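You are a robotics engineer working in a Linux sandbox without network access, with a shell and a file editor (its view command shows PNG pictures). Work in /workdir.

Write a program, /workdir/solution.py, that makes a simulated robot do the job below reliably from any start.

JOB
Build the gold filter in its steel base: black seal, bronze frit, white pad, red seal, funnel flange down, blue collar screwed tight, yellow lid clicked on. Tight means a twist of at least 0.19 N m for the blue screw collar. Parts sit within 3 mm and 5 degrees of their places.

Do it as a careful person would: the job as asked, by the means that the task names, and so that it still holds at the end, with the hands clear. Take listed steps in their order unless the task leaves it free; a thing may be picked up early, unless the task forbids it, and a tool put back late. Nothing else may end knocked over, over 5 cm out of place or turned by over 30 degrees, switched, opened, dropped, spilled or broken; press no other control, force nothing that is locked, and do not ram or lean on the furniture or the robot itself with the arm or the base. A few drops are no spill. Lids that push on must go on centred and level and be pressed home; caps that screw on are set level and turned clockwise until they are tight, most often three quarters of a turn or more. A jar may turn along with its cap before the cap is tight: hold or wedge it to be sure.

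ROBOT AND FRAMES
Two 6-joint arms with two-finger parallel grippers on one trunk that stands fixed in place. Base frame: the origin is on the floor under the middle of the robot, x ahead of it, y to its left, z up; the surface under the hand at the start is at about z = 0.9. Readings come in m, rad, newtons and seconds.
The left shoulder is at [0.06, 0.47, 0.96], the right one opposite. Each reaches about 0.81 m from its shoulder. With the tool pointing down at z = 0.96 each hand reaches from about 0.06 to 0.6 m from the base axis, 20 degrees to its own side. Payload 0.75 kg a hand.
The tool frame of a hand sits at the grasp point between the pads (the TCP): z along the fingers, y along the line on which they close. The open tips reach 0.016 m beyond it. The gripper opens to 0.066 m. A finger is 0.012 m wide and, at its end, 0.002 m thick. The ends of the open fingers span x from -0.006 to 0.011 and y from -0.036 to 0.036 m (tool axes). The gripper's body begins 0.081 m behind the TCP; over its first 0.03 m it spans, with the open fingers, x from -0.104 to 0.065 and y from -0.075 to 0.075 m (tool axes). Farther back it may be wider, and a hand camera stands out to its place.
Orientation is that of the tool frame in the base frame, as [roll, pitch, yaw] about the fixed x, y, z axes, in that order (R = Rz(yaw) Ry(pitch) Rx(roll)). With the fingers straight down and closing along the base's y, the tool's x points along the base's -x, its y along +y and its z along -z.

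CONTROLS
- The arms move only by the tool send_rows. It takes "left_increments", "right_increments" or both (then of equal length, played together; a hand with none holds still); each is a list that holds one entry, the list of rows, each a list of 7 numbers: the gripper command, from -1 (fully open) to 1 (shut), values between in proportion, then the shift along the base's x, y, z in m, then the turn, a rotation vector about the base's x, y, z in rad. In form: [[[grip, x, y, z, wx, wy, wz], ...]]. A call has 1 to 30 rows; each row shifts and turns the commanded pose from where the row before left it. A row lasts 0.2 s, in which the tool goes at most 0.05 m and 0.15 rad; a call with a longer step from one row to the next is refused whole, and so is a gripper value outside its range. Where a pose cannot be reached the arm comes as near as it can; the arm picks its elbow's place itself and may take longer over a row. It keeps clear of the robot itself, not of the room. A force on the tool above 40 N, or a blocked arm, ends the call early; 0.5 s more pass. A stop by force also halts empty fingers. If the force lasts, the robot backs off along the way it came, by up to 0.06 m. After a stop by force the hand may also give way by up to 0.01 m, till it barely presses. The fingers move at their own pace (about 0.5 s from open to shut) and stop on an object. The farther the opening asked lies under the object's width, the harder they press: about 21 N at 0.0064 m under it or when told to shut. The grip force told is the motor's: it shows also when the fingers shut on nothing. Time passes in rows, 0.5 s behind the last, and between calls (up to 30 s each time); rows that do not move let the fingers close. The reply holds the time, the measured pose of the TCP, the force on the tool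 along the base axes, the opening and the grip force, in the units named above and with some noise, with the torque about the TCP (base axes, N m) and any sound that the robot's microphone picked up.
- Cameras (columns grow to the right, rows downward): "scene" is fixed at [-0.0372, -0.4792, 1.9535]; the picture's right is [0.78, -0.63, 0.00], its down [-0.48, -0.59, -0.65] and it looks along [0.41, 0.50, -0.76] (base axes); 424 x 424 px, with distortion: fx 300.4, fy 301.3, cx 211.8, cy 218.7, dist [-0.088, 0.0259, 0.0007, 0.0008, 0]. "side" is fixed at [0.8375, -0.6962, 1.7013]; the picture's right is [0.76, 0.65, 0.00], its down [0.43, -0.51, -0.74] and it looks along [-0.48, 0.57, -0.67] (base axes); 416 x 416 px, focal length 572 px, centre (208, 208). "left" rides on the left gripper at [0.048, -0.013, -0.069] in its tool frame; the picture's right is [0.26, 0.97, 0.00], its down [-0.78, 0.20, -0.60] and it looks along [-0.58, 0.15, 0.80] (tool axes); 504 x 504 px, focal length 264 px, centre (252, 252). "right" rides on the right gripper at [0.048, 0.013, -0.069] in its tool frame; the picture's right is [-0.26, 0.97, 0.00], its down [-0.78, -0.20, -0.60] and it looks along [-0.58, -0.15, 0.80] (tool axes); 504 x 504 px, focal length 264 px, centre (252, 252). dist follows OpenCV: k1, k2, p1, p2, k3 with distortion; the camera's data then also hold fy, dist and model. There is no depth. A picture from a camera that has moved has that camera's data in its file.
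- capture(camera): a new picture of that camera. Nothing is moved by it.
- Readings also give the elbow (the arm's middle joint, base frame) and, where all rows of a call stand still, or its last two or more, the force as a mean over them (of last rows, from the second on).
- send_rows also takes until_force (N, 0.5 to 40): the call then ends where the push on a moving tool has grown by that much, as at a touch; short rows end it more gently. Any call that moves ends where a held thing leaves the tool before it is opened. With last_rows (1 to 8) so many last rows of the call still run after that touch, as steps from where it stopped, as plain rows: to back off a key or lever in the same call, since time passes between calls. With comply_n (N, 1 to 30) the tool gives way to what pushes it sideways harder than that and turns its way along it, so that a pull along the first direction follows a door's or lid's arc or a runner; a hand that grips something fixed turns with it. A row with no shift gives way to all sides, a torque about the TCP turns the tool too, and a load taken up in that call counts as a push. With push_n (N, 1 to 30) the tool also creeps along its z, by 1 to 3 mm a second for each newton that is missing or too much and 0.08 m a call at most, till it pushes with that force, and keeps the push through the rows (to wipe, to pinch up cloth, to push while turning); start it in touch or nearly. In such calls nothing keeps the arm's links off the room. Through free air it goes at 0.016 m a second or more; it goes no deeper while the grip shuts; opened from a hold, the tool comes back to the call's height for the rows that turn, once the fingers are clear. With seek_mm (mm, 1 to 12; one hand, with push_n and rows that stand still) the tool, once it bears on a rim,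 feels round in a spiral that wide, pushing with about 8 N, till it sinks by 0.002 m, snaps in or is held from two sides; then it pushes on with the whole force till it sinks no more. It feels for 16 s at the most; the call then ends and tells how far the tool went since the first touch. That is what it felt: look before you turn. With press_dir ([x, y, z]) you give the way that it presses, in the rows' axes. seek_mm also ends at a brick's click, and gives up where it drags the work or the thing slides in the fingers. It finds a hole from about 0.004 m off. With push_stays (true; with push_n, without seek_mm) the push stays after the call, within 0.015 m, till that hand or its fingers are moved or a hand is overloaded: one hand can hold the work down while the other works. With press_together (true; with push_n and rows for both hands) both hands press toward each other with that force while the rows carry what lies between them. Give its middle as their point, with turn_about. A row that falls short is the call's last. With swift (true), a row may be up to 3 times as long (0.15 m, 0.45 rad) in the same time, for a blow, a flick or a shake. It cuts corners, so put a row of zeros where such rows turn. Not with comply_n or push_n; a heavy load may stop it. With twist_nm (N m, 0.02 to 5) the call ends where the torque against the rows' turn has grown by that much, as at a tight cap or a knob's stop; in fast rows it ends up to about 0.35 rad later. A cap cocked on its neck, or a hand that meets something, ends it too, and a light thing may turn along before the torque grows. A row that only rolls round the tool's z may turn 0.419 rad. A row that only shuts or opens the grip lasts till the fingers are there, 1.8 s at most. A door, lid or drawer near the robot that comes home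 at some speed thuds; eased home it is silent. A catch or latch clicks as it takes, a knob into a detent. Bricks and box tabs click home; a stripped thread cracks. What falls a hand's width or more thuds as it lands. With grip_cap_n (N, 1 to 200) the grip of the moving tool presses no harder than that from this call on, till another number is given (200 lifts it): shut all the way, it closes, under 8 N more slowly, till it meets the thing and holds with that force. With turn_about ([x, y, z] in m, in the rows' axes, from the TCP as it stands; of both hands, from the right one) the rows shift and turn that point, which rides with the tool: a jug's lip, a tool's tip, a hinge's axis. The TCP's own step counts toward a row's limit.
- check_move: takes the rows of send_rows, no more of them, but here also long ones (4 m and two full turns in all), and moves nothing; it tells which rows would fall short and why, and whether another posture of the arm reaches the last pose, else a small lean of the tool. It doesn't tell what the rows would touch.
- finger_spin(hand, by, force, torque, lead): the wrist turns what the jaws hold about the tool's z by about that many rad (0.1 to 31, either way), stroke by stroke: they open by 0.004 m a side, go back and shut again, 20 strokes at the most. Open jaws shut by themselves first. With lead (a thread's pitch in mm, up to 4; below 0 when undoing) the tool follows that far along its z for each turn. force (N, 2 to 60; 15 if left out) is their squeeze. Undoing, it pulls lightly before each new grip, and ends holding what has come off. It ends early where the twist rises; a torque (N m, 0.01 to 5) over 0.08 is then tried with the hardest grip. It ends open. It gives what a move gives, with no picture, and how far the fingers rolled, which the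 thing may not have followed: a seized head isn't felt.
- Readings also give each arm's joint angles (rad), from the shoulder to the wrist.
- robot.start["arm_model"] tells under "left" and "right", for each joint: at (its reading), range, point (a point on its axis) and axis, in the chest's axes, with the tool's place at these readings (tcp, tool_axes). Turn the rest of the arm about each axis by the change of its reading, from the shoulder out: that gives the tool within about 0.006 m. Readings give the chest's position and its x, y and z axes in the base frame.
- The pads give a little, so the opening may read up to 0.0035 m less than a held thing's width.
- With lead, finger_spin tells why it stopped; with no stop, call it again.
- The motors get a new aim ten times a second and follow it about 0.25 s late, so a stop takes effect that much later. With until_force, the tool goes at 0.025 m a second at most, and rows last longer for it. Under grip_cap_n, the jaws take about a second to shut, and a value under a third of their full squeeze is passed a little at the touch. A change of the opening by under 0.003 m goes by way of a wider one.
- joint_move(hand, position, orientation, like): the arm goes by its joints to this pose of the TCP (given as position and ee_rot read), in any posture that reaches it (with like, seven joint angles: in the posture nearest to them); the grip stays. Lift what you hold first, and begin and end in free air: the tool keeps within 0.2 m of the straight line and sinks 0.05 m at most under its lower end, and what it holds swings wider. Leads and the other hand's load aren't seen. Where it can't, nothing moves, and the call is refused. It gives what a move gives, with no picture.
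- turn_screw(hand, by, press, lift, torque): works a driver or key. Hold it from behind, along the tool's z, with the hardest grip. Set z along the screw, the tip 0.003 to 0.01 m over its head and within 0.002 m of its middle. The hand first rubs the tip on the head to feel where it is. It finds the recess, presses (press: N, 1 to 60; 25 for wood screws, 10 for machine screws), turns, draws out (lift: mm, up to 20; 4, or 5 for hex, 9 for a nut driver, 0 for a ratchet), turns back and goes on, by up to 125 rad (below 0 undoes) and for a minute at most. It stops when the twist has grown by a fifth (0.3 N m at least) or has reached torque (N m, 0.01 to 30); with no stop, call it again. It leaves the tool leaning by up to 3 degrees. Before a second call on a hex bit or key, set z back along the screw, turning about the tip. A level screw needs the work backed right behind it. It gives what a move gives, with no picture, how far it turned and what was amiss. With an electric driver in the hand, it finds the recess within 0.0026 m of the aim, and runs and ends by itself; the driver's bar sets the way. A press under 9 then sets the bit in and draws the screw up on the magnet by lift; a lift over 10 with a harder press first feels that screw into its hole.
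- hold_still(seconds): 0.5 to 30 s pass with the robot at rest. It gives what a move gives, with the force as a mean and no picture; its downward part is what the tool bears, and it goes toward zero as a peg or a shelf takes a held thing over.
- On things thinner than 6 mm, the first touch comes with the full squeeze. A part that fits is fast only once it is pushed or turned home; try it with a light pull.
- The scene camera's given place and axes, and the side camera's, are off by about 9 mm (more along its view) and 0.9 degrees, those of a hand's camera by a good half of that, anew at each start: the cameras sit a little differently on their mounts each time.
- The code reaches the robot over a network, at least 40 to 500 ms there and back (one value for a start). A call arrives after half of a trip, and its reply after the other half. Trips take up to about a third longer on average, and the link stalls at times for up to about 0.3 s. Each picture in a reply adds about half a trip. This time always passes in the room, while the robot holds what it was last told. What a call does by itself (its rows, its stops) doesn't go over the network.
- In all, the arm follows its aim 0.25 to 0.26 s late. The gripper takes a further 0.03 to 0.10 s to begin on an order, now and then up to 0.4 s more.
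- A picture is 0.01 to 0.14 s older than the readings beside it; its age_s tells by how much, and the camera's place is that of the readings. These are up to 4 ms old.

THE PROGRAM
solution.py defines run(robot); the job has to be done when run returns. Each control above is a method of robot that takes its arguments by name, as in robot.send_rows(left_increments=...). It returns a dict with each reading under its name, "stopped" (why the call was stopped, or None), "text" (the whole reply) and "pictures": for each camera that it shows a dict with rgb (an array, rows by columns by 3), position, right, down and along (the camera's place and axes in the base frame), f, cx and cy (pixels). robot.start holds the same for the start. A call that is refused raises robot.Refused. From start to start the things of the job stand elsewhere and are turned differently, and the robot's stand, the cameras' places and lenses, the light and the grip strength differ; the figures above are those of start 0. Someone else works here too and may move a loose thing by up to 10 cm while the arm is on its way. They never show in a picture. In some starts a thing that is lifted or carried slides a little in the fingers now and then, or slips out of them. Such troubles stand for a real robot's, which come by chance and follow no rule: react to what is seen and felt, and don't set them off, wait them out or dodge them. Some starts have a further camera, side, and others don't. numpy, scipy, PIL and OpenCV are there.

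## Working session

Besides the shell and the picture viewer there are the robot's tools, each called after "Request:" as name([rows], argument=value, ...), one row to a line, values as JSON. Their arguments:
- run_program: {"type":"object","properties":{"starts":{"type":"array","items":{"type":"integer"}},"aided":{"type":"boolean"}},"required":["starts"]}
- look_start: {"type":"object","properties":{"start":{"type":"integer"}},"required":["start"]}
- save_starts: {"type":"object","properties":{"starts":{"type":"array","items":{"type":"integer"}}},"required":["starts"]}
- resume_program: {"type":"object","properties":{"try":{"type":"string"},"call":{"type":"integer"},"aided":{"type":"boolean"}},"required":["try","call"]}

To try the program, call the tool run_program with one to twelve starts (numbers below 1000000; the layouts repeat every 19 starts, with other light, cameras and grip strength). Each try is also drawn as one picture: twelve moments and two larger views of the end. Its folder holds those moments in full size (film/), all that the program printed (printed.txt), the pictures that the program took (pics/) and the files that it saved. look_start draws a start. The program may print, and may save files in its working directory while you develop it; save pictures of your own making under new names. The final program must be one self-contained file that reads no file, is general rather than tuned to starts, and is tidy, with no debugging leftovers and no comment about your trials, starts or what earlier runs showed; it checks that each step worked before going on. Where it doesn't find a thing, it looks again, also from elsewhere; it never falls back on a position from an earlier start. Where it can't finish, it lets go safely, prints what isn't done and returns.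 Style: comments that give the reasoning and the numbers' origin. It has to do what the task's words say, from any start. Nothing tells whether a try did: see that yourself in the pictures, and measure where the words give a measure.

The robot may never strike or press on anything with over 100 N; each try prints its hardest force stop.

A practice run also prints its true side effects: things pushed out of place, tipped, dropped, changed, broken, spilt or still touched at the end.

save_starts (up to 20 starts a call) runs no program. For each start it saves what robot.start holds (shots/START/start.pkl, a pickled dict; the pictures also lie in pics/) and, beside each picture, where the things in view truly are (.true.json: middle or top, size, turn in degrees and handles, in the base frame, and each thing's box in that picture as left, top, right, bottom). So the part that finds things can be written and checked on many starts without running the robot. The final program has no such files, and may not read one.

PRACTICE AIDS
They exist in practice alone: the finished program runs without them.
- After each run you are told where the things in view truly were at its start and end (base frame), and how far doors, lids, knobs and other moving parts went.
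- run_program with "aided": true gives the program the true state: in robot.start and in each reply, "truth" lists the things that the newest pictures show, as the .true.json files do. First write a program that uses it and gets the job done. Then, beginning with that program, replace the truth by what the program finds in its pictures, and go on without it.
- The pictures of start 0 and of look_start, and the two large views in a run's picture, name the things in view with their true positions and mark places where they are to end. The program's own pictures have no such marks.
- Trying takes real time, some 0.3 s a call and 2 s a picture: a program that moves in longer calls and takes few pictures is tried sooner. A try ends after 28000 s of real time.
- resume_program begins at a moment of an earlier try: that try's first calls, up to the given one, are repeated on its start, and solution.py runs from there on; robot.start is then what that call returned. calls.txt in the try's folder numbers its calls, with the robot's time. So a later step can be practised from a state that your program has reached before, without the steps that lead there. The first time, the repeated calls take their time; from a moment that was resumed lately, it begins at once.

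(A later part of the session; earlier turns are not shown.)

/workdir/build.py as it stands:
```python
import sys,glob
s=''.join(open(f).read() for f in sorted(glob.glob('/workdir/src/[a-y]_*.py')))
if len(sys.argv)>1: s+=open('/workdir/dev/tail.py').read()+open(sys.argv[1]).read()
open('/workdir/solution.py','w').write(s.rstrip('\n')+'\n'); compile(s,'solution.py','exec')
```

```bash
cd /workdir && cat src/g_steps.py; cat dev/tail.py dev/all.py
```

```text
# ---------------------------------------------------------------- the steps

# Heights of each part's underside over the bench when it is in place. The four discs make a stack of 12 mm
# on the well's floor; the funnel's spigot stands on that; the collar's ledge closes on the flange.
SEATS = dict(zip(DISCS, WELL_FLOOR + np.cumsum([0] + [SHAPES[name].height for name in DISCS])))
SEATS.update({"funnel": 56 * MM, "collar": 50 * MM, "lid": 108 * MM})
FUNNEL_TOP = 116 * MM
READS_HIGH = 1.2 * MM            # from above, the base's rounded edges make it seem this much lower than it is
THREAD_TOP = 54 * MM             # where the collar rests before it is turned
THREAD = 720 * DEG               # two turns of 2 mm from there to its seat; the twist builds up over the last 25 degrees
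TIGHT = 0.19                     # N m, from the task
TWIST_FRICTION = 0.11            # N m: about the most that the wrist reads while the collar turns freely

# The lowest height to which the hand brings each part, and the height that the part has to get over first.
WAYS_IN = {name: (RIM, RIM + 4 * MM) for name in DISCS}
WAYS_IN.update({"funnel": (SEATS["funnel"], RIM), "collar": (THREAD_TOP, FUNNEL_TOP), "lid": (SEATS["lid"], FUNNEL_TOP)})


class Job(Handler):
    """The seven parts, in their order. Each is picked, set on the base, and then checked and made fast."""

    def __init__(self, robot):
        super().__init__(robot)
        self.funnel = self.things["funnel"]
        self.turned = 0.0                # how far the collar has been screwed on

    def over_base(self, thing):
        """The part's place in the frame of the base, and its tilt against it."""
        place, axes = thing.pose()
        return (place - self.base.place) @ self.base.axes, angle(axes[:, 2], self.base.axes[:, 2])

    def height(self, thing):
        return self.over_base(thing)[0][2]

    def look_at_work(self, but=None):
        """Tracks the base, the tall parts on it and the part in the hand."""
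        standing = [thing for thing in self.assembly() if thing.name not in DISCS and thing is not but]
        if not any(self.look(*standing, in_view=0.12)):
            self.world.doubt(self.base, 6 * MM, 0, 0)
            if not any([self.track(thing, in_view=0.12) for thing in standing]):
                self.base.lose()
                raise Setback("the base is not where it was")
        if self.held():
            self.check_hold(self.held())

    def carry(self, thing, heights):
        """Brings the held part over the base, to the upper of these heights. Returns the hand's heading."""
        self.call(thing.holder)
        heading = self.heading_at_base(self.arm, thing, self.tilt, heights)[1]
        if heading is None:
            raise Setback("this grip does not reach the base")
        axes = self.level_axes(thing, heading)
        above = self.base.pose((0, 0, heights[1] + 0.02))[0] - axes @ thing.place
        self.travel(above, axes, above[2])
        self.world.doubt(self.base, 1 * MM, 0.2 * MM, 0.1 * DEG)
        self.look_at_work()
        self.hover(thing, heading, self.base, heights[1] - 3 * MM, 3 * MM, 5 * MM)
        return heading

    def hover(self, thing, heading, guide, height, sideways, upright):
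        """Holds the part at this height on the axis of the guide (base or funnel), as checked in a picture."""
        def target():
            return guide.pose((0, 0, height - (0 if guide is self.base else self.height(guide))))[0]

        for _ in range(5):
            self.arm.settle(target(), self.level_axes(thing, heading), thing.place, 0.8 * sideways, 0.8 * upright)
            self.look_at_work()
            miss = target() - thing.pose()[0]
            if flat(miss) < sideways and abs(miss[2]) < upright:
                return

    def sink(self, thing, goal):
        """Lowers the held part past this height. Where it catches, it feels for the way under a light push."""
        self.arm.shift(UP * (goal - 2 * MM - self.height(thing)), pace=0.003)
        for options in (None, {}, {"seek_mm": 2.5}, {"seek_mm": 4}):
            if options is not None:
                self.arm.press(8 if options else 5, 5, **options)
            self.world.doubt(thing, 0.3 * MM, 0.5 * MM, 1 * DEG)
            self.look_at_work()
            if self.height(thing) < goal:
                return True
        return False

    def let_go(self, thing, height):
        """Leaves the part on the base, where it is now expected at this height."""
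        self.arm.set_grip(OPEN)
        self.world.put(thing, *self.base.pose((0, 0, height)), 0.7 * MM, 1.5 * MM, 1.5 * DEG, self.base)

    def stand_back(self):
        """Takes the open hand up and back, so that its camera has the whole work in view."""
        place, axes = self.arm.pose()
        stops = [self.raised(place + step, axes, 0, 0.25) for step in (UP * 0.015, (UP - axes[:, 2]) * 0.025)]
        self.through([(stop, axes) for stop in stops], 0.01)

    def inspect(self, thing, heights):
        """Finds a tall part on the base, near one of these heights. Returns its height and whether it is true."""
        for attempt in range(3):
            if attempt:
                self.stand_back()
            self.look_at_work(but=thing)
            for sideways, upright, tilt in ((0.7 * MM, 1.5 * MM, 1.5 * DEG), (3 * MM, 3 * MM, 6 * DEG)):
                for height in heights:
                    self.world.put(thing, *self.base.pose((0, 0, height)), sideways, upright, tilt, self.base)
                    if self.track(thing, in_view=0.2, support=0.7):
                        place, tilt = self.over_base(thing)
                        return place[2] - READS_HIGH, flat(place) < 2.5 * MM and tilt < 4 * DEG
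        thing.lose()
        raise Setback("it is not on the base")

    def take_off(self, thing, why):
        """Counts a part that sits badly as loose, so that it is picked from where it is and set on anew."""
        self.world.put(thing, *thing.pose(), 0.5 * MM, 0.5 * MM, 1 * DEG)
        raise Setback(why)

    def poke(self, point, force, drag=None):
        """Presses the shut fingertips down at a point of the base's frame, and may drag them on from there."""
        arm, tips = self.arm, np.array([3.5, 0, 16]) * MM
        places = [self.base.pose(point + UP * over)[0] for over in (0, 0.03)]
        for tilt in np.arange(0, 53, 4) * DEG:
            heading = self.best_heading(arm, places, tilt, tips, self.assembly())[1]
            if heading is not None:
                break
        else:
            raise Setback("the base is out of reach")
        axes = tool_axes(heading, tilt)
        tips[0] += min(tilt / (10 * DEG), 1) * 4.5 * MM          # tilted, the tips touch with their near corner
        self.travel(places[1] - axes @ tips, axes, 0)
        self.look_at_work()
        arm.set_grip(SHUT, grip_cap_n=200)
        arm.settle(self.base.pose(point + UP * 0.012)[0], axes, tips, 1 * MM, 3 * MM)
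        arm.go(self.base.pose(point + UP * 0.002)[0], axes, tips, pace=0.003)
        arm.press(force, 10)
        place = arm.pose(tips)[0]
        if drag is not None and place[2] > self.base.pose((0, 0, RIM - 3 * MM))[0][2]:
            arm.go(place + drag, axes, tips, pace=0.002, **pushing(4))
        arm.shift(UP * 0.03, pace=0.01)
        arm.set_grip(OPEN)

    # -- discs

    def set_disc(self, thing, heading):
        """The fingers do not fit into the well beside a disc, so it is let go just over the rim."""
        corners = np.vstack([finger_points([TIP_NEAR, TIP_FAR], side, self.arm.opening) for side in (1, -1)])
        overhang = max(0, -((corners - thing.place) @ thing.axes[:, 2]).min())
        self.hover(thing, heading, self.base, RIM + overhang + 2.5 * MM, 0.9 * MM, 1.8 * MM)
        self.let_go(thing, SEATS[thing.name])

    def lie_of(self, thing):
        """The best fit of a disc in the well, lying flat or leaning on the rim; None if it is not there.

        It cannot jam farther down, for even its diagonal is shorter than the well is wide.
        """
        seat, radius = SEATS[thing.name], thing.shape.radius
        poses = [(0, UP * seat, np.eye(3))]
        for turn in np.arange(0, 360, 30) * DEG:
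            for overhang in np.array([0, 3, 8]) * MM:
                side = rot(UP * turn)[:, 0]
                axes = rot(np.cross(side, UP) * np.arcsin((RIM - seat) / (2 * radius - overhang)))
                poses.append((0.05, side * 20 * MM + UP * RIM - axes @ side * (radius - overhang), axes))
        walls = [(self.base.shape, *self.base.pose())]
        doubt = np.diag(np.repeat([0.8 * MM, 2 * DEG], [3, 2]) ** 2)
        # Bare steel may mirror something dark, so the black seal has to show its edges as well as its colour.
        best = (0.5 if thing.name == "black seal" else 0, None)
        for handicap, place, axes in poses:
            place, axes = self.base.pose(place)[0], self.base.axes @ axes
            colour = face_colour(self.picture, thing.shape, place, axes, walls)
            # The well's shade may darken the disc.
            if colour is not None and any(in_range(colour - self.arm.bench + (shade, 0, 0), thing.shape) for shade in (0, 0.5)):
                fit = Fit(self.picture, thing.shape.sunk, place, axes, doubt, np.zeros(5), walls, 1)
                best = max(best, (fit.support - 0.03 * fit.surprise - handicap, fit), key=lambda item: item[0])
        return best[1]

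    def secure_disc(self, thing):
        """A leaning disc is pressed down at its high edge, and drawn off the rim."""
        unseen = 0
        for force in (6, 8, 10, 12, 12, 12):
            self.stand_back()
            self.look_at_work()
            fit = self.lie_of(thing)
            if fit is None:
                unseen += 1
                if unseen == 2:
                    thing.lose()
                    raise Setback("it is not in the well")
                continue
            normal = fit.axes[:, 2] @ self.base.axes
            if angle(normal, UP) < 4.5 * DEG:
                return
            uphill = unit(UP - normal * normal[2])
            top = (fit.place - self.base.place) @ self.base.axes + normal * thing.shape.height
            self.poke(top + uphill * 16 * MM, force, drag=unit(uphill * (1, 1, 0)) * -15 * MM)
        print(f"{thing.name}: may still lean a little; the funnel's seat will tell")

    # -- funnel

    def set_funnel(self, thing, heading):
        for _ in range(3):
            self.hover(thing, heading, self.base, RIM + 5 * MM, 0.9 * MM, 2 * MM)
            if self.sink(thing, RIM - 1 * MM):
                self.arm.press(6, 5)
                self.let_go(thing, SEATS["funnel"])
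                return
        raise Setback("it does not go into the well")

    def secure_funnel(self, thing):
        self.stand_back()
        height, true = self.inspect(thing, [SEATS["funnel"], RIM])
        # On the rim, or on a disc that is askew, it would stand 4 mm high.
        if height > SEATS["funnel"] + 2.2 * MM or not true:
            self.take_off(thing, "it does not stand in the well")

    # -- collar

    def set_collar(self, thing, heading):
        for _ in range(3):
            # The skirt has 3.7 mm of play round the tube, but the ledge, 16 mm higher up, only 0.5 mm.
            self.hover(thing, heading, self.funnel, FUNNEL_TOP + 6 * MM, 1.5 * MM, 3 * MM)
            self.hover(thing, heading, self.funnel, FUNNEL_TOP - 10 * MM, 0.7 * MM, 2.5 * MM)
            if self.sink(thing, FUNNEL_TOP - 19 * MM):
                # The tube guides it over the neck better than the soft arm does.
                self.hover(thing, heading, self.base, RIM + 4 * MM, 1 * MM, 3 * MM)
                self.let_go(thing, THREAD_TOP)
                return
        raise Setback("it does not go over the funnel")

    def stroke_range(self, centre, point):
        """The arm and the least tilt with which a hand can swing widely round the collar, and the ends of that swing."""
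        for tilt in np.arange(0, 53, 4) * DEG:
            for arm in sorted(self.arms, key=lambda each: each is not self.arm):
                middle = arm.heading(centre)
                for half in np.array([45, 40, 35, 30]) * DEG:
                    if all(np.isfinite(self.strain(arm, [centre], tool_axes(middle + end, tilt), point, self.assembly()))
                           for end in (half, -half)):
                        return arm, tilt, middle + half, middle - half
        raise Trouble("the collar is out of reach for turning")

    def facing(self):
        """The hand's heading, from its closing line."""
        across = self.arm.pose()[1][:, 1]
        return np.arctan2(-across[0], across[1])

    def arc(self, turn, centre, point, step, start=None):
        """Joint readings that turn the hand about the base's axis, with a point of the tool at this centre."""
        path = [self.arm.joints if start is None else start]
        axes = self.arm.true(path[0])[1]
        for share in np.linspace(0, 1, int(abs(turn) / step) + 2)[1:]:
            path += self.arm.line(centre, rot(self.base.axes[:, 2] * turn * share) @ axes, point, start=path[-1])[-1:]
        return path[1:]

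    def grip_collar(self, collar, axes):
        """Comes down round the collar from just over it, and takes it with the hardest grip: it must not slide."""
        arm = self.arm
        height, width, point, _ = GRIPS["collar"]
        self.look_at_work()
        centre = self.base.pose((0, 0, self.height(collar) + height))[0]
        arm.settle(centre + UP * 0.02, axes, point, 2 * MM, 5 * MM)
        arm.go(centre, axes, point, pace=0.008)
        arm.settle(centre, axes, point, 1 * MM, 2.5 * MM)
        arm.set_grip(SHUT, grip_cap_n=200)
        if not arm.holds(width):
            raise Setback("the fingers missed it")

    def stroke(self, last, twists):
        """Turns the collar clockwise up to the hand's last heading, and notes the twist near the thread's end.

        A push of 5 N starts the thread, and lets the base's friction hold 0.5 N m instead of 0.3.
        """
        arm, point = self.arm, GRIPS["collar"][2]
        free = THREAD - 50 * DEG - self.turned
        while not tight(twists) and self.facing() > last + 5 * DEG:
            before, centre = self.facing(), arm.pose(point)[0]
            if free > 10 * DEG:
                arm.follow(self.arc(-min(free, before - last), centre, point, 0.1), twist_nm=0.3, **pushing(5))
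                free = 0
            else:
                arm.send(arm.rows([arm.joints] + self.arc(-6 * DEG, centre, point, 2.1 * DEG)), **pushing(5))
                twists.append(arm.reply[arm.side + "_moment"][2])
            self.turned += before - self.facing()

    def secure_collar(self, collar):
        height, _, point, _ = GRIPS["collar"]
        self.stand_back()
        resting = THREAD_TOP - (THREAD_TOP - SEATS["collar"]) * min(self.turned / THREAD, 1)
        if self.inspect(collar, [resting, RIM, FUNNEL_TOP - 16 * MM, FUNNEL_TOP])[0] > RIM + 5 * MM:
            self.take_off(collar, "it is stuck on the funnel")
        centre = collar.pose((0, 0, height))[0]
        arm, tilt, first, last = self.stroke_range(centre, point)
        axes = tool_axes(first, tilt)
        self.call(arm)
        self.travel(centre - axes @ point, axes, centre[2] + 0.06)
        twists = []
        while True:
            self.grip_collar(collar, axes)
            self.stroke(last, twists)
            arm.set_grip(OPEN)
            self.world.doubt(self.base, 2 * MM, 0.1 * MM, 0.1 * DEG)
            self.world.doubt(collar, 0.3 * MM, 2 * MM, 1 * DEG)
            if tight(twists) or self.turned > THREAD + 120 * DEG:
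                break
            # The hand turns back above the collar, where its fingers are 13 mm clear of the tube.
            centre = arm.pose(point)[0] + UP * 0.022
            lift = arm.line(centre, arm.pose()[1], point, pace=0.012)
            arm.follow(lift + self.arc(first - self.facing(), centre, point, 0.1, lift[-1]))
        self.stand_back()
        height, true = self.inspect(collar, [SEATS["collar"], THREAD_TOP, RIM])
        if not (tight(twists) and true and height < SEATS["collar"] + 2.5 * MM):
            # The count of turns is no longer to be trusted: from here on, feel for the end all the way.
            self.turned = THREAD - 50 * DEG
            raise Setback("it is not screwed home")
        print(f"collar: turned by {self.turned / DEG:.0f} degrees, twist {max(twists):.2f} N m")

    # -- lid

    def clicked(self):
        return any("snap" in line or "click" in line for arm in self.arms for line in arm.heard)

    def set_lid(self, thing, heading):
        for arm in self.arms:
            arm.heard.clear()
        for _ in range(3):
            self.hover(thing, heading, self.funnel, FUNNEL_TOP + 5 * MM, 0.7 * MM, 2 * MM)
            if self.sink(thing, FUNNEL_TOP - 2 * MM):
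                # It clicks at 10 to 20 N. The pads bear 15 N at most without sliding; the fingertips can do the rest.
                self.arm.press(12)
                self.let_go(thing, SEATS["lid"])
                return
        raise Setback("it does not go onto the funnel")

    def secure_lid(self, thing):
        for force in (20, 26, None):
            self.stand_back()
            height, true = self.inspect(thing, [SEATS["lid"], FUNNEL_TOP - 4 * MM, FUNNEL_TOP])
            # Before the click it stands only 1 mm high, so without that sound it is pressed as hard as is safe.
            if true and height < SEATS["lid"] + 2.5 * MM and (self.clicked() or force is None):
                return
            if not true or force is None:
                self.take_off(thing, "it does not click on")
            self.poke(UP * (height + thing.shape.height), force)

    # -- all of it

    def recover(self, thing):
        """Frees the hand after a setback, and settles where the part is to be looked for."""
        if thing.holder is not self.arm:
            self.arm.set_grip(OPEN)
        elif self.base.known and flat(self.over_base(thing)[0]) < 0.03 and (
                self.arm.width is None or self.height(thing) < WAYS_IN[thing.name][1]):
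            self.let_go(thing, SEATS[thing.name])
        elif self.arm.width is None:
            self.arm.set_grip(OPEN)
            thing.lose()
        elif self.base.known:
            self.put_back(thing)
            thing.lose()

    def install(self, thing):
        set_on, secure = {"funnel": (self.set_funnel, self.secure_funnel), "collar": (self.set_collar, self.secure_collar),
                          "lid": (self.set_lid, self.secure_lid)}.get(thing.name, (self.set_disc, self.secure_disc))
        lowest, entry = WAYS_IN[thing.name]
        heights = (lowest, entry + 0.02)
        for attempt in range(8):
            try:
                if attempt:
                    self.recover(thing)
                for each in (self.base, thing):
                    if not each.known:
                        self.find_again(each)
                if thing.holder is None:
                    self.pick(thing, heights)
                if thing.holder is not self.base:
                    set_on(thing, self.carry(thing, heights))
                secure(thing)
                return
            except Setback as setback:
                print(f"{thing.name}: {setback}; trying again")
        raise Trouble(f"the {thing.name} could not be put in place")

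    def finish(self):
        """Sets down what a hand still holds, and takes the hands clear."""
        for thing in self.things.values():
            if thing.holder in self.arms:
                self.call(thing.holder)
                self.base.known = True
                self.recover(thing)
        self.arm.set_grip(OPEN)
        self.park()


def tight(twists):
    """The joints stick and slip, so one high reading proves little: it takes three, or one of twice the need."""
    firm = [twist for twist in twists if twist > TIGHT + TWIST_FRICTION]
    return len(firm) >= 3 or (len(firm) == 2 and max(firm) > 2 * TIGHT + TWIST_FRICTION)


def run(robot):
    job = Job(robot)
    waiting = list(SEATS)
    try:
        job.survey()
        while waiting:
            job.install(job.things[waiting[0]])
            waiting.pop(0)
    except (Trouble, Setback) as trouble:
        print(f"Stopped: {trouble}. Not done: {', '.join(waiting)}.")
    try:
        job.finish()
    except (Trouble, Setback) as trouble:
        print(f"The hand could not be parked: {trouble}.")

# ================================================================ development harness
import pickle as _pk, os as _os, sys as _sys, time as _time, traceback as _tb
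np.set_printoptions(precision=3, suppress=True, linewidth=200)
TN={"base":"steel filter base","black seal":"black seal","bronze frit":"bronze frit","white pad":"white filter pad","red seal":"red seal","funnel":"clear filter funnel","collar":"blue screw collar","lid":"yellow funnel lid"}
_DETAIL=[]
def detail(*a): _DETAIL.append(' '.join(map(str,a)))
_print=print
def print(*a,**k):
    detail(*a); _print(*a,**k)
class Proxy:
    def __init__(s, robot, first=0):
        s.robot, s.start, s.n, s.log, s.truth, s.clock = robot, robot.start, first, [], {}, 0; s.Refused = robot.Refused
    def __getattr__(s, name):
        def f(**k):
            r = getattr(s.robot, name)(**k); s.n += 1
            if r.get('truth'): s.truth = {t['name']: t for t in r['truth']}
            if name != 'capture':
                s.clock = r.get('clock')
                s.log.append((s.n, name, k, {a: b for a, b in r.items() if a not in ('pictures', 'truth')}))
                L = r['text'].split('\n'); i = max(j for j, l in enumerate(L) if l.startswith('chest axes'))
                side = 'left' if 'left_increments' in k else 'right'
                detail('   [%d]' % s.n, name, side[0], len(k.get(side + '_increments', [[]])[0]), {a: b for a, b in k.items() if 'incr' not in a and a not in ('press_dir', 'turn_about')} or '', 'p', r[side + '_position'], 'F', r[side + '_wrist_force'], 'Mz', r[side + '_moment'][2], 'w', r[side + '_gripper_width'], *L[i + 1:])
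            return r
        return f
def snapshot(job):
    w = job.world
    return dict(P=w.P.copy(), working=job.arm and job.arm.side,
        arms={a.side: {k: (list(v) if isinstance(v, list) else v) for k, v in vars(a).items() if k not in ('robot',)} | {'reply': None} for a in job.arms},
        things={n: {k: (v.copy() if isinstance(v, np.ndarray) else v) for k, v in vars(t).items() if k not in ('shape',)} | dict(holder=None if t.holder is None else getattr(t.holder, 'side', 'base')) for n, t in w.things.items()},
        extra={k: v for k, v in vars(job).items() if (isinstance(v, (int, float, str, bool, dict, set)) or k in ('source', 'post')) and k != 'things'})
def restore(job, s):
    job.world.P = s['P'].copy(); A = {a.side: a for a in job.arms}; A['base'] = job.base; A[None] = None
    job.arm = A[s['working']]; vars(job).update(s['extra'])
    for k, v in s['arms'].items(): vars(A[k]).update(v)
    for n, t in s['things'].items(): vars(job.things[n]).update(t, holder=A[t['holder']])
def true_place(truth, name):
    t = truth.get(TN[name])
    if not t: return None
    c = np.array(t['centre'], float)
    if name == 'base': y = np.radians(t['yaw']); c[:2] -= 0.011 * np.array([-np.sin(y), np.cos(y)])
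    return c
def harness(robot, cls, resume=None):
    px = Proxy(robot)
    if resume:
        ck = _pk.load(open('/workdir/runs/' + resume[0] + '/marks.pkl', 'rb')); start0 = ck['start']; m = ck[resume[1]]
        px.start = start0; job = cls(px); restore(job, m['state']); px.n = m['n']; job.kw = m['kw']
    else: start0 = robot.start; job = cls(px)
    marks = {'start': start0}; looks = []
    def mark(name, **kw):
        while name in marks: name += '+'
        marks[name] = dict(n=px.n, state=snapshot(job), kw=kw); detail('MARK', repr(name), 'call', px.n, 't', px.clock, kw)
    job.mark = mark
    W = job.world; prep, meas = W.prepare, W.measure
    def prepare(arm, p):
        looks.append(dict(n=px.n, side=arm.side, jpg=cv2.imencode('.png', p.raw['rgb'])[1], cam={k: p.raw[k] for k in ('f', 'cx', 'cy')}, joints=p.joints, opening=p.opening, state=snapshot(job), fits=[], truth=px.truth))
        prep(arm, p)
    def measure(arm, p, thing, **k):
        f = meas(arm, p, thing, **k)
        if f.in_view > 0:
            L = Outline(p, W.laden(thing), f.place, f.axes, W.others(thing))
            looks[-1]['fits'].append(dict(name=thing.name, pixels=L.pixels, groups=L.groups, support=f.support, in_view=f.in_view, surprise=f.surprise, corr=f.correction, place=f.place, axes=f.axes, eye=p.eye, cam=p.axes))
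        extra = ''
        if thing.holder is not None and job.base.known:
            o, t = job.over_base(thing); extra = 'over %s %.1f' % ((o * 1000).round(1), t / DEG)
        t = px.truth.get(TN[thing.name]); b = true_place(px.truth, 'base')
        if t and thing.holder is not None and b is not None: extra += ' TRUE %s tilt %s' % (((true_place(px.truth, thing.name) - b + UP * (0.03 - thing.shape.height / 2)) * 1000).round(0), t['tilt'])
        elif t: extra += ' TRUE %s yaw %s tilt %s' % (t['centre'], t['yaw'], t['tilt'])
        detail('  [%d] L%d %s %-11s view %.2f sup %.2f surp %.1f' % (px.n, len(looks) - 1, arm.side[0], thing.name, f.in_view, f.support, f.surprise), (f.correction[:3] * 1000).round(1), (f.correction[3:] / DEG).round(1), extra)
        return f
    W.prepare, W.measure = prepare, measure
    init = Picture.__init__
    def pinit(s, data, *a): init(s, data, *a); s.raw = data
    Picture.__init__ = pinit
    def wrap(name, before=None, after=None):
        fn = getattr(job, name)
        def g(*a, **k):
            if before: before(*a)
            r = fn(*a, **k)
            if after: after(r, *a)
            return r
        setattr(job, name, g)
    wrap('install', lambda t: mark(t.name))
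    wrap('carry', lambda t, *a: mark('carry ' + t.name), lambda r, t, *a: mark('above ' + t.name, heading=r))
    for n in ('disc', 'funnel', 'collar', 'lid'): wrap('secure_' + n, lambda t: mark('secure ' + t.name))
    wrap('recover', lambda t: mark('recover ' + t.name))
    wrap('stroke', None, lambda r, last, tw: detail('STROKE', round(job.turned / DEG), tw))
    def well(r, t):
        looks[-1]['well'] = t.name; tt = px.truth.get(TN[t.name]); b = true_place(px.truth, 'base')
        lean = r and round(angle(r.axes[:, 2], job.base.axes[:, 2]) / DEG, 1)
        (detail if r is not None and lean < 3 and not (tt and tt['tilt'] > 2) else print)('WELL', t.name, 'L%d' % (len(looks) - 1), lean, r and round(r.support, 2), tt and b is not None and ('TRUE', ((true_place(px.truth, t.name) - b + UP * (0.03 - t.shape.height / 2)) * 1000).round(0), tt['tilt']))
    wrap('lie_of', None, well)
    wrap('plan', None, lambda r, t, *a: detail('PLAN', t.name, r[0].side, 'tilt', round(r[1] / DEG), 'heading', round(r[2] / DEG)))
    wrap('let_go', lambda t, *a: detail('LET GO', t.name, (job.over_base(t)[0] * 1000).round(1), round(job.over_base(t)[1] / DEG, 1)))
    def finish():
        Picture.__init__ = init
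        _pk.dump(marks, open('marks.pkl', 'wb')); _pk.dump(dict(looks=looks, calls=px.log, start=start0), open('log.pkl', 'wb'))
        open('detail.txt', 'w').write('\n'.join(_DETAIL) + '\n')
    return job, px, finish
def guarded(robot, body, resume=None):
    job, px, finish = harness(robot, Job, resume); t = _time.process_time()
    try: body(job, px)
    except Exception: print(_tb.format_exc()[-700:])
    finally: print('cpu %.0f' % (_time.process_time() - t)); finish()
def rest(job, first):
    names = list(SEATS)
    for n in names[names.index(first):]: job.install(job.things[n])
    job.finish()
_run = run
def run(robot):
    def body(job, px):
        cls = globals()['Job']; globals()['Job'] = lambda r: job
        try: _run(px)
        finally: globals()['Job'] = cls
    guarded(robot, body)
```

```bash
cd /workdir && python build.py dev/all.py && ls runs | tail -5
```

```text
028_start13
028_start17
029_start10
029_start13
029_start16
```

Request:
run_program(starts=[11,12,32,14,15,35,36,18,46,29], aided=true)

```text
start 11: the program ran to its end; ended at 866 s after 473 calls; force stops 0; side effects: none; picture: runs/030_start11/film.png
truly, at the start (base frame, m): steel filter base middle [0.427, -0.023, 0.93], turned -87.0 degrees; black seal middle [0.404, 0.131, 0.916], turned -100.0 degrees; bronze frit middle [0.475, 0.118, 0.917], turned -100.0 degrees; white filter pad middle [0.417, 0.201, 0.916], turned -100.0 degrees; red seal middle [0.488, 0.189, 0.916], turned -100.0 degrees; clear filter funnel middle [0.407, -0.136, 0.93], turned -14.0 degrees; blue screw collar middle [0.517, -0.169, 0.91], turned -89.0 degrees; yellow funnel lid middle [0.417, -0.33, 0.906], turned 110.0 degrees; disc rest middle [0.446, 0.16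, 0.907], turned -100.0 degrees; hood light switch middle [0.559, 0.3, 1.3], turned to 14.0 degrees (shut -14.0, open 14.0)
truly, at the end (base frame, m): steel filter base middle [0.424, -0.025, 0.93], turned -95.0 degrees; black seal middle [0.413, -0.025, 0.945], turned -104.0 degrees; bronze frit middle [0.413, -0.025, 0.949], turned -106.0 degrees; white filter pad middle [0.414, -0.024, 0.952], turned -129.0 degrees; red seal middle [0.414, -0.024, 0.955], turned -133.0 degrees; clear filter funnel middle [0.414, -0.024, 0.986], turned -14.0 degrees; blue screw collar middle [0.413, -0.024, 0.96], turned -78.0 degrees; yellow funnel lid middle [0.414, -0.024, 1.014], turned 109.0 degrees; hood light switch middle [0.559, 0.3, 1.3], turned to 14.0 degrees (shut -14.0, open 14.0); disc rest middle [0.446, 0.16, 0.907], turned -100.0 degrees
truly, parts that move: hood light switch turns from -14 (shut) to 14 (open) degrees: 14 at the start, 14 to 14 on the way, 14 at the end; left waste cupboard door turns from 0 (shut) to 108 (open) degrees: 0 at the start, 0 to 0 on the way, 0 at the end
funnel: it is not where it was; trying again
collar: turned by 719 degrees, twist 0.55 N m
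lid: the hand is up against something; trying again
cpu 81

start 12: the simulator could not run this start; take another

start 32: the simulator could not run this start; take another

start 14: the program ran to its end; ended at 544 s after 340 calls; force stops 0; side effects: none; picture: runs/030_start14/film.png
truly, at the start (base frame, m): steel filter base middle [0.377, -0.102, 0.93], turned 14.0 degrees; black seal middle [0.346, 0.041, 0.916], turned -97.0 degrees; bronze frit middle [0.418, 0.032, 0.917], turned -97.0 degrees; white filter pad middle [0.355, 0.112, 0.916], turned -97.0 degrees; red seal middle [0.427, 0.103, 0.916], turned -97.0 degrees; clear filter funnel middle [0.304, -0.321, 0.93], turned -153.0 degrees; blue screw collar middle [0.313, -0.233, 0.91], turned -104.0 degrees; yellow funnel lid middle [0.498, -0.24, 0.906], turned 41.0 degrees; disc rest middle [0.386, 0.072, 0.907], turned -97.0 degrees; hood light switch middle [0.459, 0.25, 1.3], turned to 14.0 degrees (shut -14.0, open 14.0); waste bottle cap middle [0.665, 0.015, 1.064], turned -90.0 degrees; waste bottle middle [0.665, 0.015, 0.986], turned -90.0 degrees; memory module middle [0.612, -0.345, 0.905], turned -85.0 degrees; wash bottle middle [0.676, 0.124, 1.005], turned -30.0 degrees; short stir bar middle [0.674, -0.135, 0.908], turned -82.0 degrees
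truly, at the end (base frame, m): steel filter base middle [0.378, -0.102, 0.93], turned 10.0 degrees; black seal middle [0.38, -0.113, 0.945], turned -114.0 degrees; bronze frit middle [0.38, -0.113, 0.949], turned -109.0 degrees; white filter pad middle [0.379, -0.113, 0.952], turned -114.0 degrees; red seal middle [0.379, -0.113, 0.955], turned -108.0 degrees; clear filter funnel middle [0.38, -0.113, 0.986], turned -137.0 degrees; blue screw collar middle [0.38, -0.113, 0.96], turned -96.0 degrees; yellow funnel lid middle [0.38, -0.113, 1.014], turned 60.0 degrees; hood light switch middle [0.459, 0.25, 1.3], turned to 14.0 degrees (shut -14.0, open 14.0); disc rest middle [0.386, 0.072, 0.907], turned -97.0 degrees
truly, parts that move: hood light switch turns from -14 (shut) to 14 (open) degrees: 14 at the start, 14 to 14 on the way, 14 at the end
collar: turned by 737 degrees, twist 0.58 N m
cpu 84

start 15: the simulator could not run this start; take another

start 35: the program ran to its end; ended at 852 s after 433 calls; force stops 0; side effects: none; picture: runs/030_start35/film.png
truly, at the start (base frame, m): steel filter base middle [0.469, -0.046, 0.93], turned 96.0 degrees; black seal middle [0.365, 0.063, 0.916], turned -89.0 degrees; bronze frit middle [0.437, 0.064, 0.917], turned -89.0 degrees; white filter pad middle [0.364, 0.135, 0.916], turned -89.0 degrees; red seal middle [0.436, 0.136, 0.916], turned -89.0 degrees; clear filter funnel middle [0.355, -0.034, 0.93], turned -145.0 degrees; blue screw collar middle [0.475, -0.177, 0.91], turned 59.0 degrees; yellow funnel lid middle [0.346, -0.188, 0.906], turned 115.0 degrees; disc rest middle [0.401, 0.099, 0.907], turned -89.0 degrees; hood light switch middle [0.509, 0.3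, 1.3], turned to 14.0 degrees (shut -14.0, open 14.0)
truly, at the end (base frame, m): steel filter base middle [0.465, -0.053, 0.93], turned 84.0 degrees; bronze frit middle [0.475, -0.054, 0.949], turned -106.0 degrees; white filter pad middle [0.476, -0.054, 0.952], turned -103.0 degrees; red seal middle [0.476, -0.054, 0.955], turned -108.0 degrees; clear filter funnel middle [0.476, -0.054, 0.986], turned -168.0 degrees; blue screw collar middle [0.476, -0.054, 0.96], turned 56.0 degrees; yellow funnel lid middle [0.476, -0.054, 1.014], turned 119.0 degrees; hood light switch middle [0.509, 0.3, 1.3], turned to 14.0 degrees (shut -14.0, open 14.0); disc rest middle [0.401, 0.099, 0.907], turned -89.0 degrees
truly, parts that move: hood light switch turns from -14 (shut) to 14 (open) degrees: 14 at the start, 14 to 14 on the way, 14 at the end; left waste cupboard door turns from 0 (shut) to 108 (open) degrees: 0 at the start, 0 to 0 on the way, 0 at the end; right waste cupboard door turns from 0 (shut) to 108 (open) degrees: 0 at the start, 0 to 0 on the way, 0 at the end
collar: turned by 733 degrees, twist 0.56 N m
cpu 81

start 36: the program ran to its end; ended at 680 s after 426 calls; force stops 0; side effects: none; picture: runs/030_start36/film.png
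truly, at the start (base frame, m): steel filter base middle [0.393, 0.024, 0.93], turned -84.0 degrees; black seal middle [0.433, 0.133, 0.916], turned -77.0 degrees; bronze frit middle [0.503, 0.15, 0.917], turned -77.0 degrees; white filter pad middle [0.416, 0.203, 0.916], turned -77.0 degrees; red seal middle [0.486, 0.22, 0.916], turned -77.0 degrees; clear filter funnel middle [0.354, -0.117, 0.93], turned -66.0 degrees; blue screw collar middle [0.475, -0.285, 0.91], turned -139.0 degrees; yellow funnel lid middle [0.437, -0.162, 0.906], turned -76.0 degrees; disc rest middle [0.459, 0.176, 0.907], turned -77.0 degrees; hood light switch middle [0.509, 0.35, 1.3], turned to 14.0 degrees (shut -14.0, open 14.0)
truly, at the end (base frame, m): steel filter base middle [0.389, 0.025, 0.93], turned -92.0 degrees; bronze frit middle [0.378, 0.026, 0.949], turned -105.0 degrees; white filter pad middle [0.378, 0.026, 0.952], turned -105.0 degrees; red seal middle [0.378, 0.026, 0.955], turned -128.0 degrees; clear filter funnel middle [0.378, 0.026, 0.986], turned -71.0 degrees; blue screw collar middle [0.378, 0.026, 0.96], turned -130.0 degrees; yellow funnel lid middle [0.378, 0.026, 1.014], turned -58.0 degrees; hood light switch middle [0.509, 0.35, 1.3], turned to 14.0 degrees (shut -14.0, open 14.0); disc rest middle [0.459, 0.176, 0.907], turned -77.0 degrees; steel thumb nut middle [0.38, -0.748, 0.982], turned -90.0 degrees
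truly, parts that move: hood light switch turns from -14 (shut) to 14 (open) degrees: 14 at the start, 14 to 14 on the way, 14 at the end
collar: turned by 738 degrees, twist 0.51 N m
cpu 93

start 18: the program ran to its end; ended at 628 s after 364 calls; force stops 0; side effects: none; picture: runs/030_start18/film.png
truly, at the start (base frame, m): steel filter base middle [0.325, 0.042, 0.93], turned -70.0 degrees; black seal middle [0.363, 0.191, 0.916], turned -65.0 degrees; bronze frit middle [0.428, 0.222, 0.917], turned -65.0 degrees; white filter pad middle [0.332, 0.257, 0.916], turned -65.0 degrees; red seal middle [0.398, 0.287, 0.916], turned -65.0 degrees; clear filter funnel middle [0.27, -0.134, 0.93], turned -29.0 degrees; blue screw collar middle [0.393, -0.237, 0.91], turned 149.0 degrees; yellow funnel lid middle [0.455, -0.001, 0.906], turned 67.0 degrees; disc rest middle [0.38, 0.239, 0.907], turned -65.0 degrees; waste bottle cap middle [0.665, 0.165, 1.064], turned -90.0 degrees; waste bottle middle [0.665, 0.165, 0.986], turned -90.0 degrees; wash bottle middle [0.676, 0.274, 1.005], turned -30.0 degrees; memory module middle [0.612, -0.195, 0.905], turned -85.0 degrees
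truly, at the end (base frame, m): steel filter base middle [0.325, 0.043, 0.93], turned -72.0 degrees; bronze frit middle [0.315, 0.04, 0.949], turned -122.0 degrees; white filter pad middle [0.316, 0.04, 0.952], turned -88.0 degrees; red seal middle [0.315, 0.039, 0.955], turned -82.0 degrees; clear filter funnel middle [0.316, 0.039, 0.986], turned -23.0 degrees; blue screw collar middle [0.315, 0.04, 0.96], turned -179.0 degrees; yellow funnel lid middle [0.316, 0.039, 1.014], turned 58.0 degrees; disc rest middle [0.38, 0.239, 0.907], turned -65.0 degrees
truly, parts that move: left waste cupboard door turns from 0 (shut) to 108 (open) degrees: 0 at the start, 0 to 0 on the way, 0 at the end
collar: turned by 725 degrees, twist 0.51 N m
cpu 81

start 46: the simulator could not run this start; take another

start 29: the simulator could not run this start; take another
```

```bash
cd /workdir; ls runs | grep 030; ls runs/030_start12 runs/030_start29 2>&1 | head; df -h . | tail -1; free -g | head -2; grep -n "MARK\|trying\|PLAN" runs/030_start11/detail.txt
```

```text
030_start11
030_start12
030_start14
030_start15
030_start18
030_start29
030_start35
030_start36
030_start46
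runs/030_start12:
pics
printed.txt
solution.py

runs/030_start29:
pics
printed.txt
solution.py
/dev/vda        252G  3.7G   78G   5% /
               total        used        free      shared  buff/cache   available
Mem:               3           0           3           0           0           3
51:MARK 'black seal' call 15 t 31.6 {}
52:PLAN black seal left tilt 24 heading -59
69:MARK 'carry black seal' call 30 t 54.4 {}
79:MARK 'above black seal' call 35 t 92.4 {'heading': np.float64(-0.9425122244808866)}
88:MARK 'secure black seal' call 40 t 100.5 {}
92:MARK 'bronze frit' call 42 t 102.8 {}
93:PLAN bronze frit left tilt 24 heading -55
111:MARK 'carry bronze frit' call 58 t 128.2 {}
122:MARK 'above bronze frit' call 64 t 138.4 {'heading': np.float64(-0.9432732912710298)}
140:MARK 'secure bronze frit' call 76 t 158.2 {}
144:MARK 'white pad' call 78 t 160.5 {}
145:PLAN white pad left tilt 24 heading -37
162:MARK 'carry white pad' call 93 t 184.7 {}
172:MARK 'above white pad' call 98 t 192.7 {'heading': np.float64(-0.9434400722452686)}
192:MARK 'secure white pad' call 112 t 216.5 {}
196:MARK 'red seal' call 114 t 218.8 {}
197:PLAN red seal left tilt 24 heading -33
214:MARK 'carry red seal' call 129 t 243.3 {}
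224:MARK 'above red seal' call 134 t 251.9 {'heading': np.float64(-0.9433752412917948)}
248:MARK 'secure red seal' call 150 t 278.5 {}
252:MARK 'funnel' call 152 t 280.7 {}
253:PLAN funnel right tilt 16 heading 44
257:funnel: it is not where it was; trying again
258:MARK 'recover funnel' call 155 t 289.0 {}
265:PLAN funnel right tilt 16 heading 39
281:MARK 'carry funnel' call 172 t 313.2 {}
291:MARK 'above funnel' call 177 t 321.6 {'heading': np.float64(0.8965214518691498)}
317:MARK 'secure funnel' call 191 t 357.9 {}
321:MARK 'collar' call 193 t 360.1 {}
322:PLAN collar right tilt 20 heading 33
338:MARK 'carry collar' call 207 t 380.5 {}
350:MARK 'above collar' call 212 t 389.4 {'heading': np.float64(0.8962120127225353)}
413:MARK 'secure collar' call 246 t 461.5 {}
608:MARK 'lid' call 408 t 756.1 {}
609:PLAN lid right tilt 20 heading 21
619:lid: the hand is up against something; trying again
620:MARK 'recover lid' call 417 t 770.5 {}
622:PLAN lid right tilt 20 heading 51
636:MARK 'carry lid' call 430 t 786.6 {}
650:MARK 'above lid' call 435 t 796.3 {'heading': np.float64(0.9004862324855342)}
717:MARK 'secure lid' call 468 t 857.1 {}
```

```bash
cd /workdir && for s in 12 15 29 46; do echo $s; ls runs/030_start$s/pics | wc -l; cat runs/030_start$s/printed.txt; done; sed -n 250,266p runs/030_start11/detail.txt | cut -c1-230; sed -n 604,640p runs/030_start11/detail.txt | cut -c1-230
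```

```text
12
32
15
12
29
24
46
12
  [152] L46 l base        view 0.85 sup 0.86 surp 0.3 [ 0.3 -0.1 -0.1] [ 0. -0.]  TRUE [0.427, -0.023, 0.93] yaw -87.0 tilt 0
WELL red seal L46 0.8 0.99 ('TRUE', array([ 1.,  1., 53.]), 0)
MARK 'funnel' call 152 t 280.7 {}
PLAN funnel right tilt 16 heading 44
   [153] send_rows l 16  p [0.2426, 0.376, 1.1584] F [1.3, -0.4, 2.4] Mz 0.01 w 0.0659
   [154] send_rows r 13  p [0.4099, -0.1342, 1.0162] F [-2.4, -1.5, -2.0] Mz 0.02 w 0.0659
  [155] L47 r funnel      view 1.00 sup 0.09 surp 1.8 [-1.7 -0.8  3.6] [-0.5 -0.6]  TRUE [0.491, -0.116, 0.93] yaw -15.0 tilt 0
funnel: it is not where it was; trying again
MARK 'recover funnel' call 155 t 289.0 {}
   [156] send_rows r 1  p [0.4098, -0.1339, 1.0165] F [-1.8, -2.2, -2.1] Mz 0.01 w 0.0659
   [157] send_rows r 8  p [0.3358, -0.1306, 1.1039] F [-3.4, -4.0, -1.8] Mz 0.03 w 0.0659
  [158] L48 r collar      view 1.00 sup 0.98 surp 0.5 [ 1.1 -0.4 -1.2] [-0.2 -0.1]  TRUE [0.517, -0.169, 0.91] yaw -89.0 tilt 0
  [158] L48 r lid         view 1.00 sup 0.90 surp 1.3 [-1.8 -0.1  1.1] [ 0.1 -0. ]  TRUE [0.417, -0.33, 0.906] yaw 110.0 tilt 0
  [158] L48 r base        view 0.76 sup 0.72 surp 0.8 [-0.2 -0.8  0.7] [0. 0.]  TRUE [0.427, -0.023, 0.93] yaw -87.0 tilt 0
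  [158] L48 r funnel      view 1.00 sup 0.74 surp 1.2 [ 0.1 -1.6 -0.1] [-0.4 -0. ]  TRUE [0.491, -0.116, 0.93] yaw -15.0 tilt 0
PLAN funnel right tilt 16 heading 39
   [159] send_rows r 9  p [0.4973, -0.1099, 1.009] F [-6.0, -5.0, -2.6] Mz 0.01 w 0.0659
  [408] L88 r base        view 1.00 sup 0.73 surp 1.0 [ 0.3  0.4 -1. ] [-0.2 -0.2]  TRUE [0.424, -0.025, 0.93] yaw -95.0 tilt 0
  [408] L88 r funnel      view 0.77 sup 0.87 surp 2.2 [-0.1  0.1  0.9] [0.  0.1] over [-0.4 -0.1 57.2] 0.1 TRUE [-0.  0. 56.] tilt 0
  [408] L88 r collar      view 0.47 sup 1.00 surp 1.0 [-0.2 -0.4  1.2] [0.5 0.3] over [ 0.  0. 50.] 0.0 TRUE [-0.  0. 50.] tilt 0
collar: turned by 719 degrees, twist 0.55 N m
MARK 'lid' call 408 t 756.1 {}
PLAN lid right tilt 20 heading 21
   [409] send_rows r 17  p [0.4176, -0.3362, 0.9929] F [-0.6, -0.3, 1.5] Mz -0.02 w 0.0659
  [410] L89 r lid         view 1.00 sup 0.95 surp 1.2 [-2.3  3.9  1. ] [ 0.1 -0.1]  TRUE [0.417, -0.33, 0.906] yaw 110.0 tilt 0
   [411] send_rows r 4  p [0.4177, -0.3265, 0.9436] F [0.5, 0.0, 1.3] Mz 0.02 w 0.0659
  [412] L90 r lid         view 1.00 sup 0.93 surp 0.7 [-0.2  0.1  0.6] [-0.  -0.2]  TRUE [0.417, -0.33, 0.906] yaw 110.0 tilt 0
   [413] send_rows r 2  p [0.4158, -0.3259, 0.9331] F [0.2, 0.8, 2.8] Mz 0.0 w 0.0659
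   [414] send_rows r 5  p [0.4149, -0.3282, 0.9308] F [0.1, 0.9, 1.9] Mz -0.04 w 0.0659
   [415] send_rows r 5  p [0.4147, -0.3279, 0.9322] F [0.8, 1.5, -1.8] Mz 0.04 w 0.0659
   [416] send_rows r 3  p [0.4151, -0.3281, 0.9191] F [-4.6, -1.7, 12.6] Mz -0.25 w 0.0659
  [417] L91 r lid         view 1.00 sup 0.94 surp 0.9 [ 0.4  0.2 -0.1] [-0.  -0.2]  TRUE [0.417, -0.33, 0.906] yaw 110.0 tilt 0
lid: the hand is up against something; trying again
MARK 'recover lid' call 417 t 770.5 {}
   [418] send_rows r 1  p [0.4151, -0.3281, 0.919] F [-4.3, -1.1, 11.7] Mz -0.25 w 0.0659
PLAN lid right tilt 20 heading 51
   [419] send_rows r 6  p [0.4174, -0.33, 0.9831] F [0.5, -0.3, -1.8] Mz -0.02 w 0.0659
  [420] L92 r lid         view 1.00 sup 0.94 surp 0.8 [-1.   1.6  0.7] [-0.1 -0.1]  TRUE [0.417, -0.33, 0.906] yaw 110.0 tilt 0
   [421] send_rows r 4  p [0.4151, -0.3297, 0.9433] F [-0.7, 0.8, 2.2] Mz 0.06 w 0.0659
  [422] L93 r lid         view 1.00 sup 0.93 surp 1.0 [0.  0.3 0.2] [-0.3 -0.2]  TRUE [0.417, -0.33, 0.906] yaw 110.0 tilt 0
   [423] send_rows r 2  p [0.415, -0.3306, 0.9335] F [0.4, 0.2, 2.6] Mz 0.04 w 0.0659
   [424] send_rows r 4  p [0.4139, -0.3289, 0.9169] F [0.8, 0.2, 3.4] Mz 0.05 w 0.0659
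  [425] L94 r lid         view 1.00 sup 0.94 surp 1.2 [-0.  -0.2  0.3] [-0.1  0.2]  TRUE [0.417, -0.33, 0.906] yaw 110.0 tilt 0
   [426] send_rows r 5  p [0.4142, -0.3285, 0.917] F [-4.6, -3.4, 9.5] Mz 0.24 w 0.0659
  [427] L95 r lid         view 1.00 sup 0.89 surp 0.8 [ 0.1  0.1 -0. ] [-0.   0.1]  TRUE [0.417, -0.33, 0.906] yaw 110.0 tilt 0
   [428] send_rows r 1 {'grip_cap_n': 20} p [0.4128, -0.3262, 0.9168] F [-3.3, 0.3, 9.1] Mz 0.14 w 0.0459
   [429] send_rows r 5  p [0.4151, -0.328, 0.9394] F [1.2, 0.7, -2.6] Mz -0.04 w 0.0459
  [430] L96 r lid         view 0.74 sup 0.91 surp 1.0 [0.8 0.7 0. ] [-0.   0.1] over [   1.  -307.9   22. ] 0.6 TRUE [   4. -305.   23.] tilt 0
  [430] L96 r lid         view 0.74 sup 0.91 surp 0.3 [ 0.8  0.8 -0. ] [0.  0.1] over [   1.  -307.9   22. ] 0.6 TRUE [   4. -305.   23.] tilt 0
MARK 'carry lid' call 430 t 786.6 {}
   [431] send_rows r 19  p [0.4129, -0.0165, 1.0694] F [-5.2, -5.8, -3.3] Mz 0.02 w 0.0459
  [432] L97 r base        view 0.37 sup 0.77 surp 0.4 [ 0.8 -0.8 -1.2] [-0.2 -0.1]  TRUE [0.424, -0.025, 0.93] yaw -95.0 tilt 0
  [432] L97 r funnel      view 0.56 sup 0.90 surp 1.4 [-0.1  0.1  0.9] [-0.1  0. ] over [-0.4 -0.1 57.2] 0.1 TRUE [-0.  0. 56.] tilt 0
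  [432] L97 r collar      view 0.42 sup 0.98 surp 0.8 [ 0.  -0.1  0.3] [-0.1 -0.2] over [-0.2 -0.3 51.2] 0.6 TRUE [-0.  0. 50.] tilt 0
```

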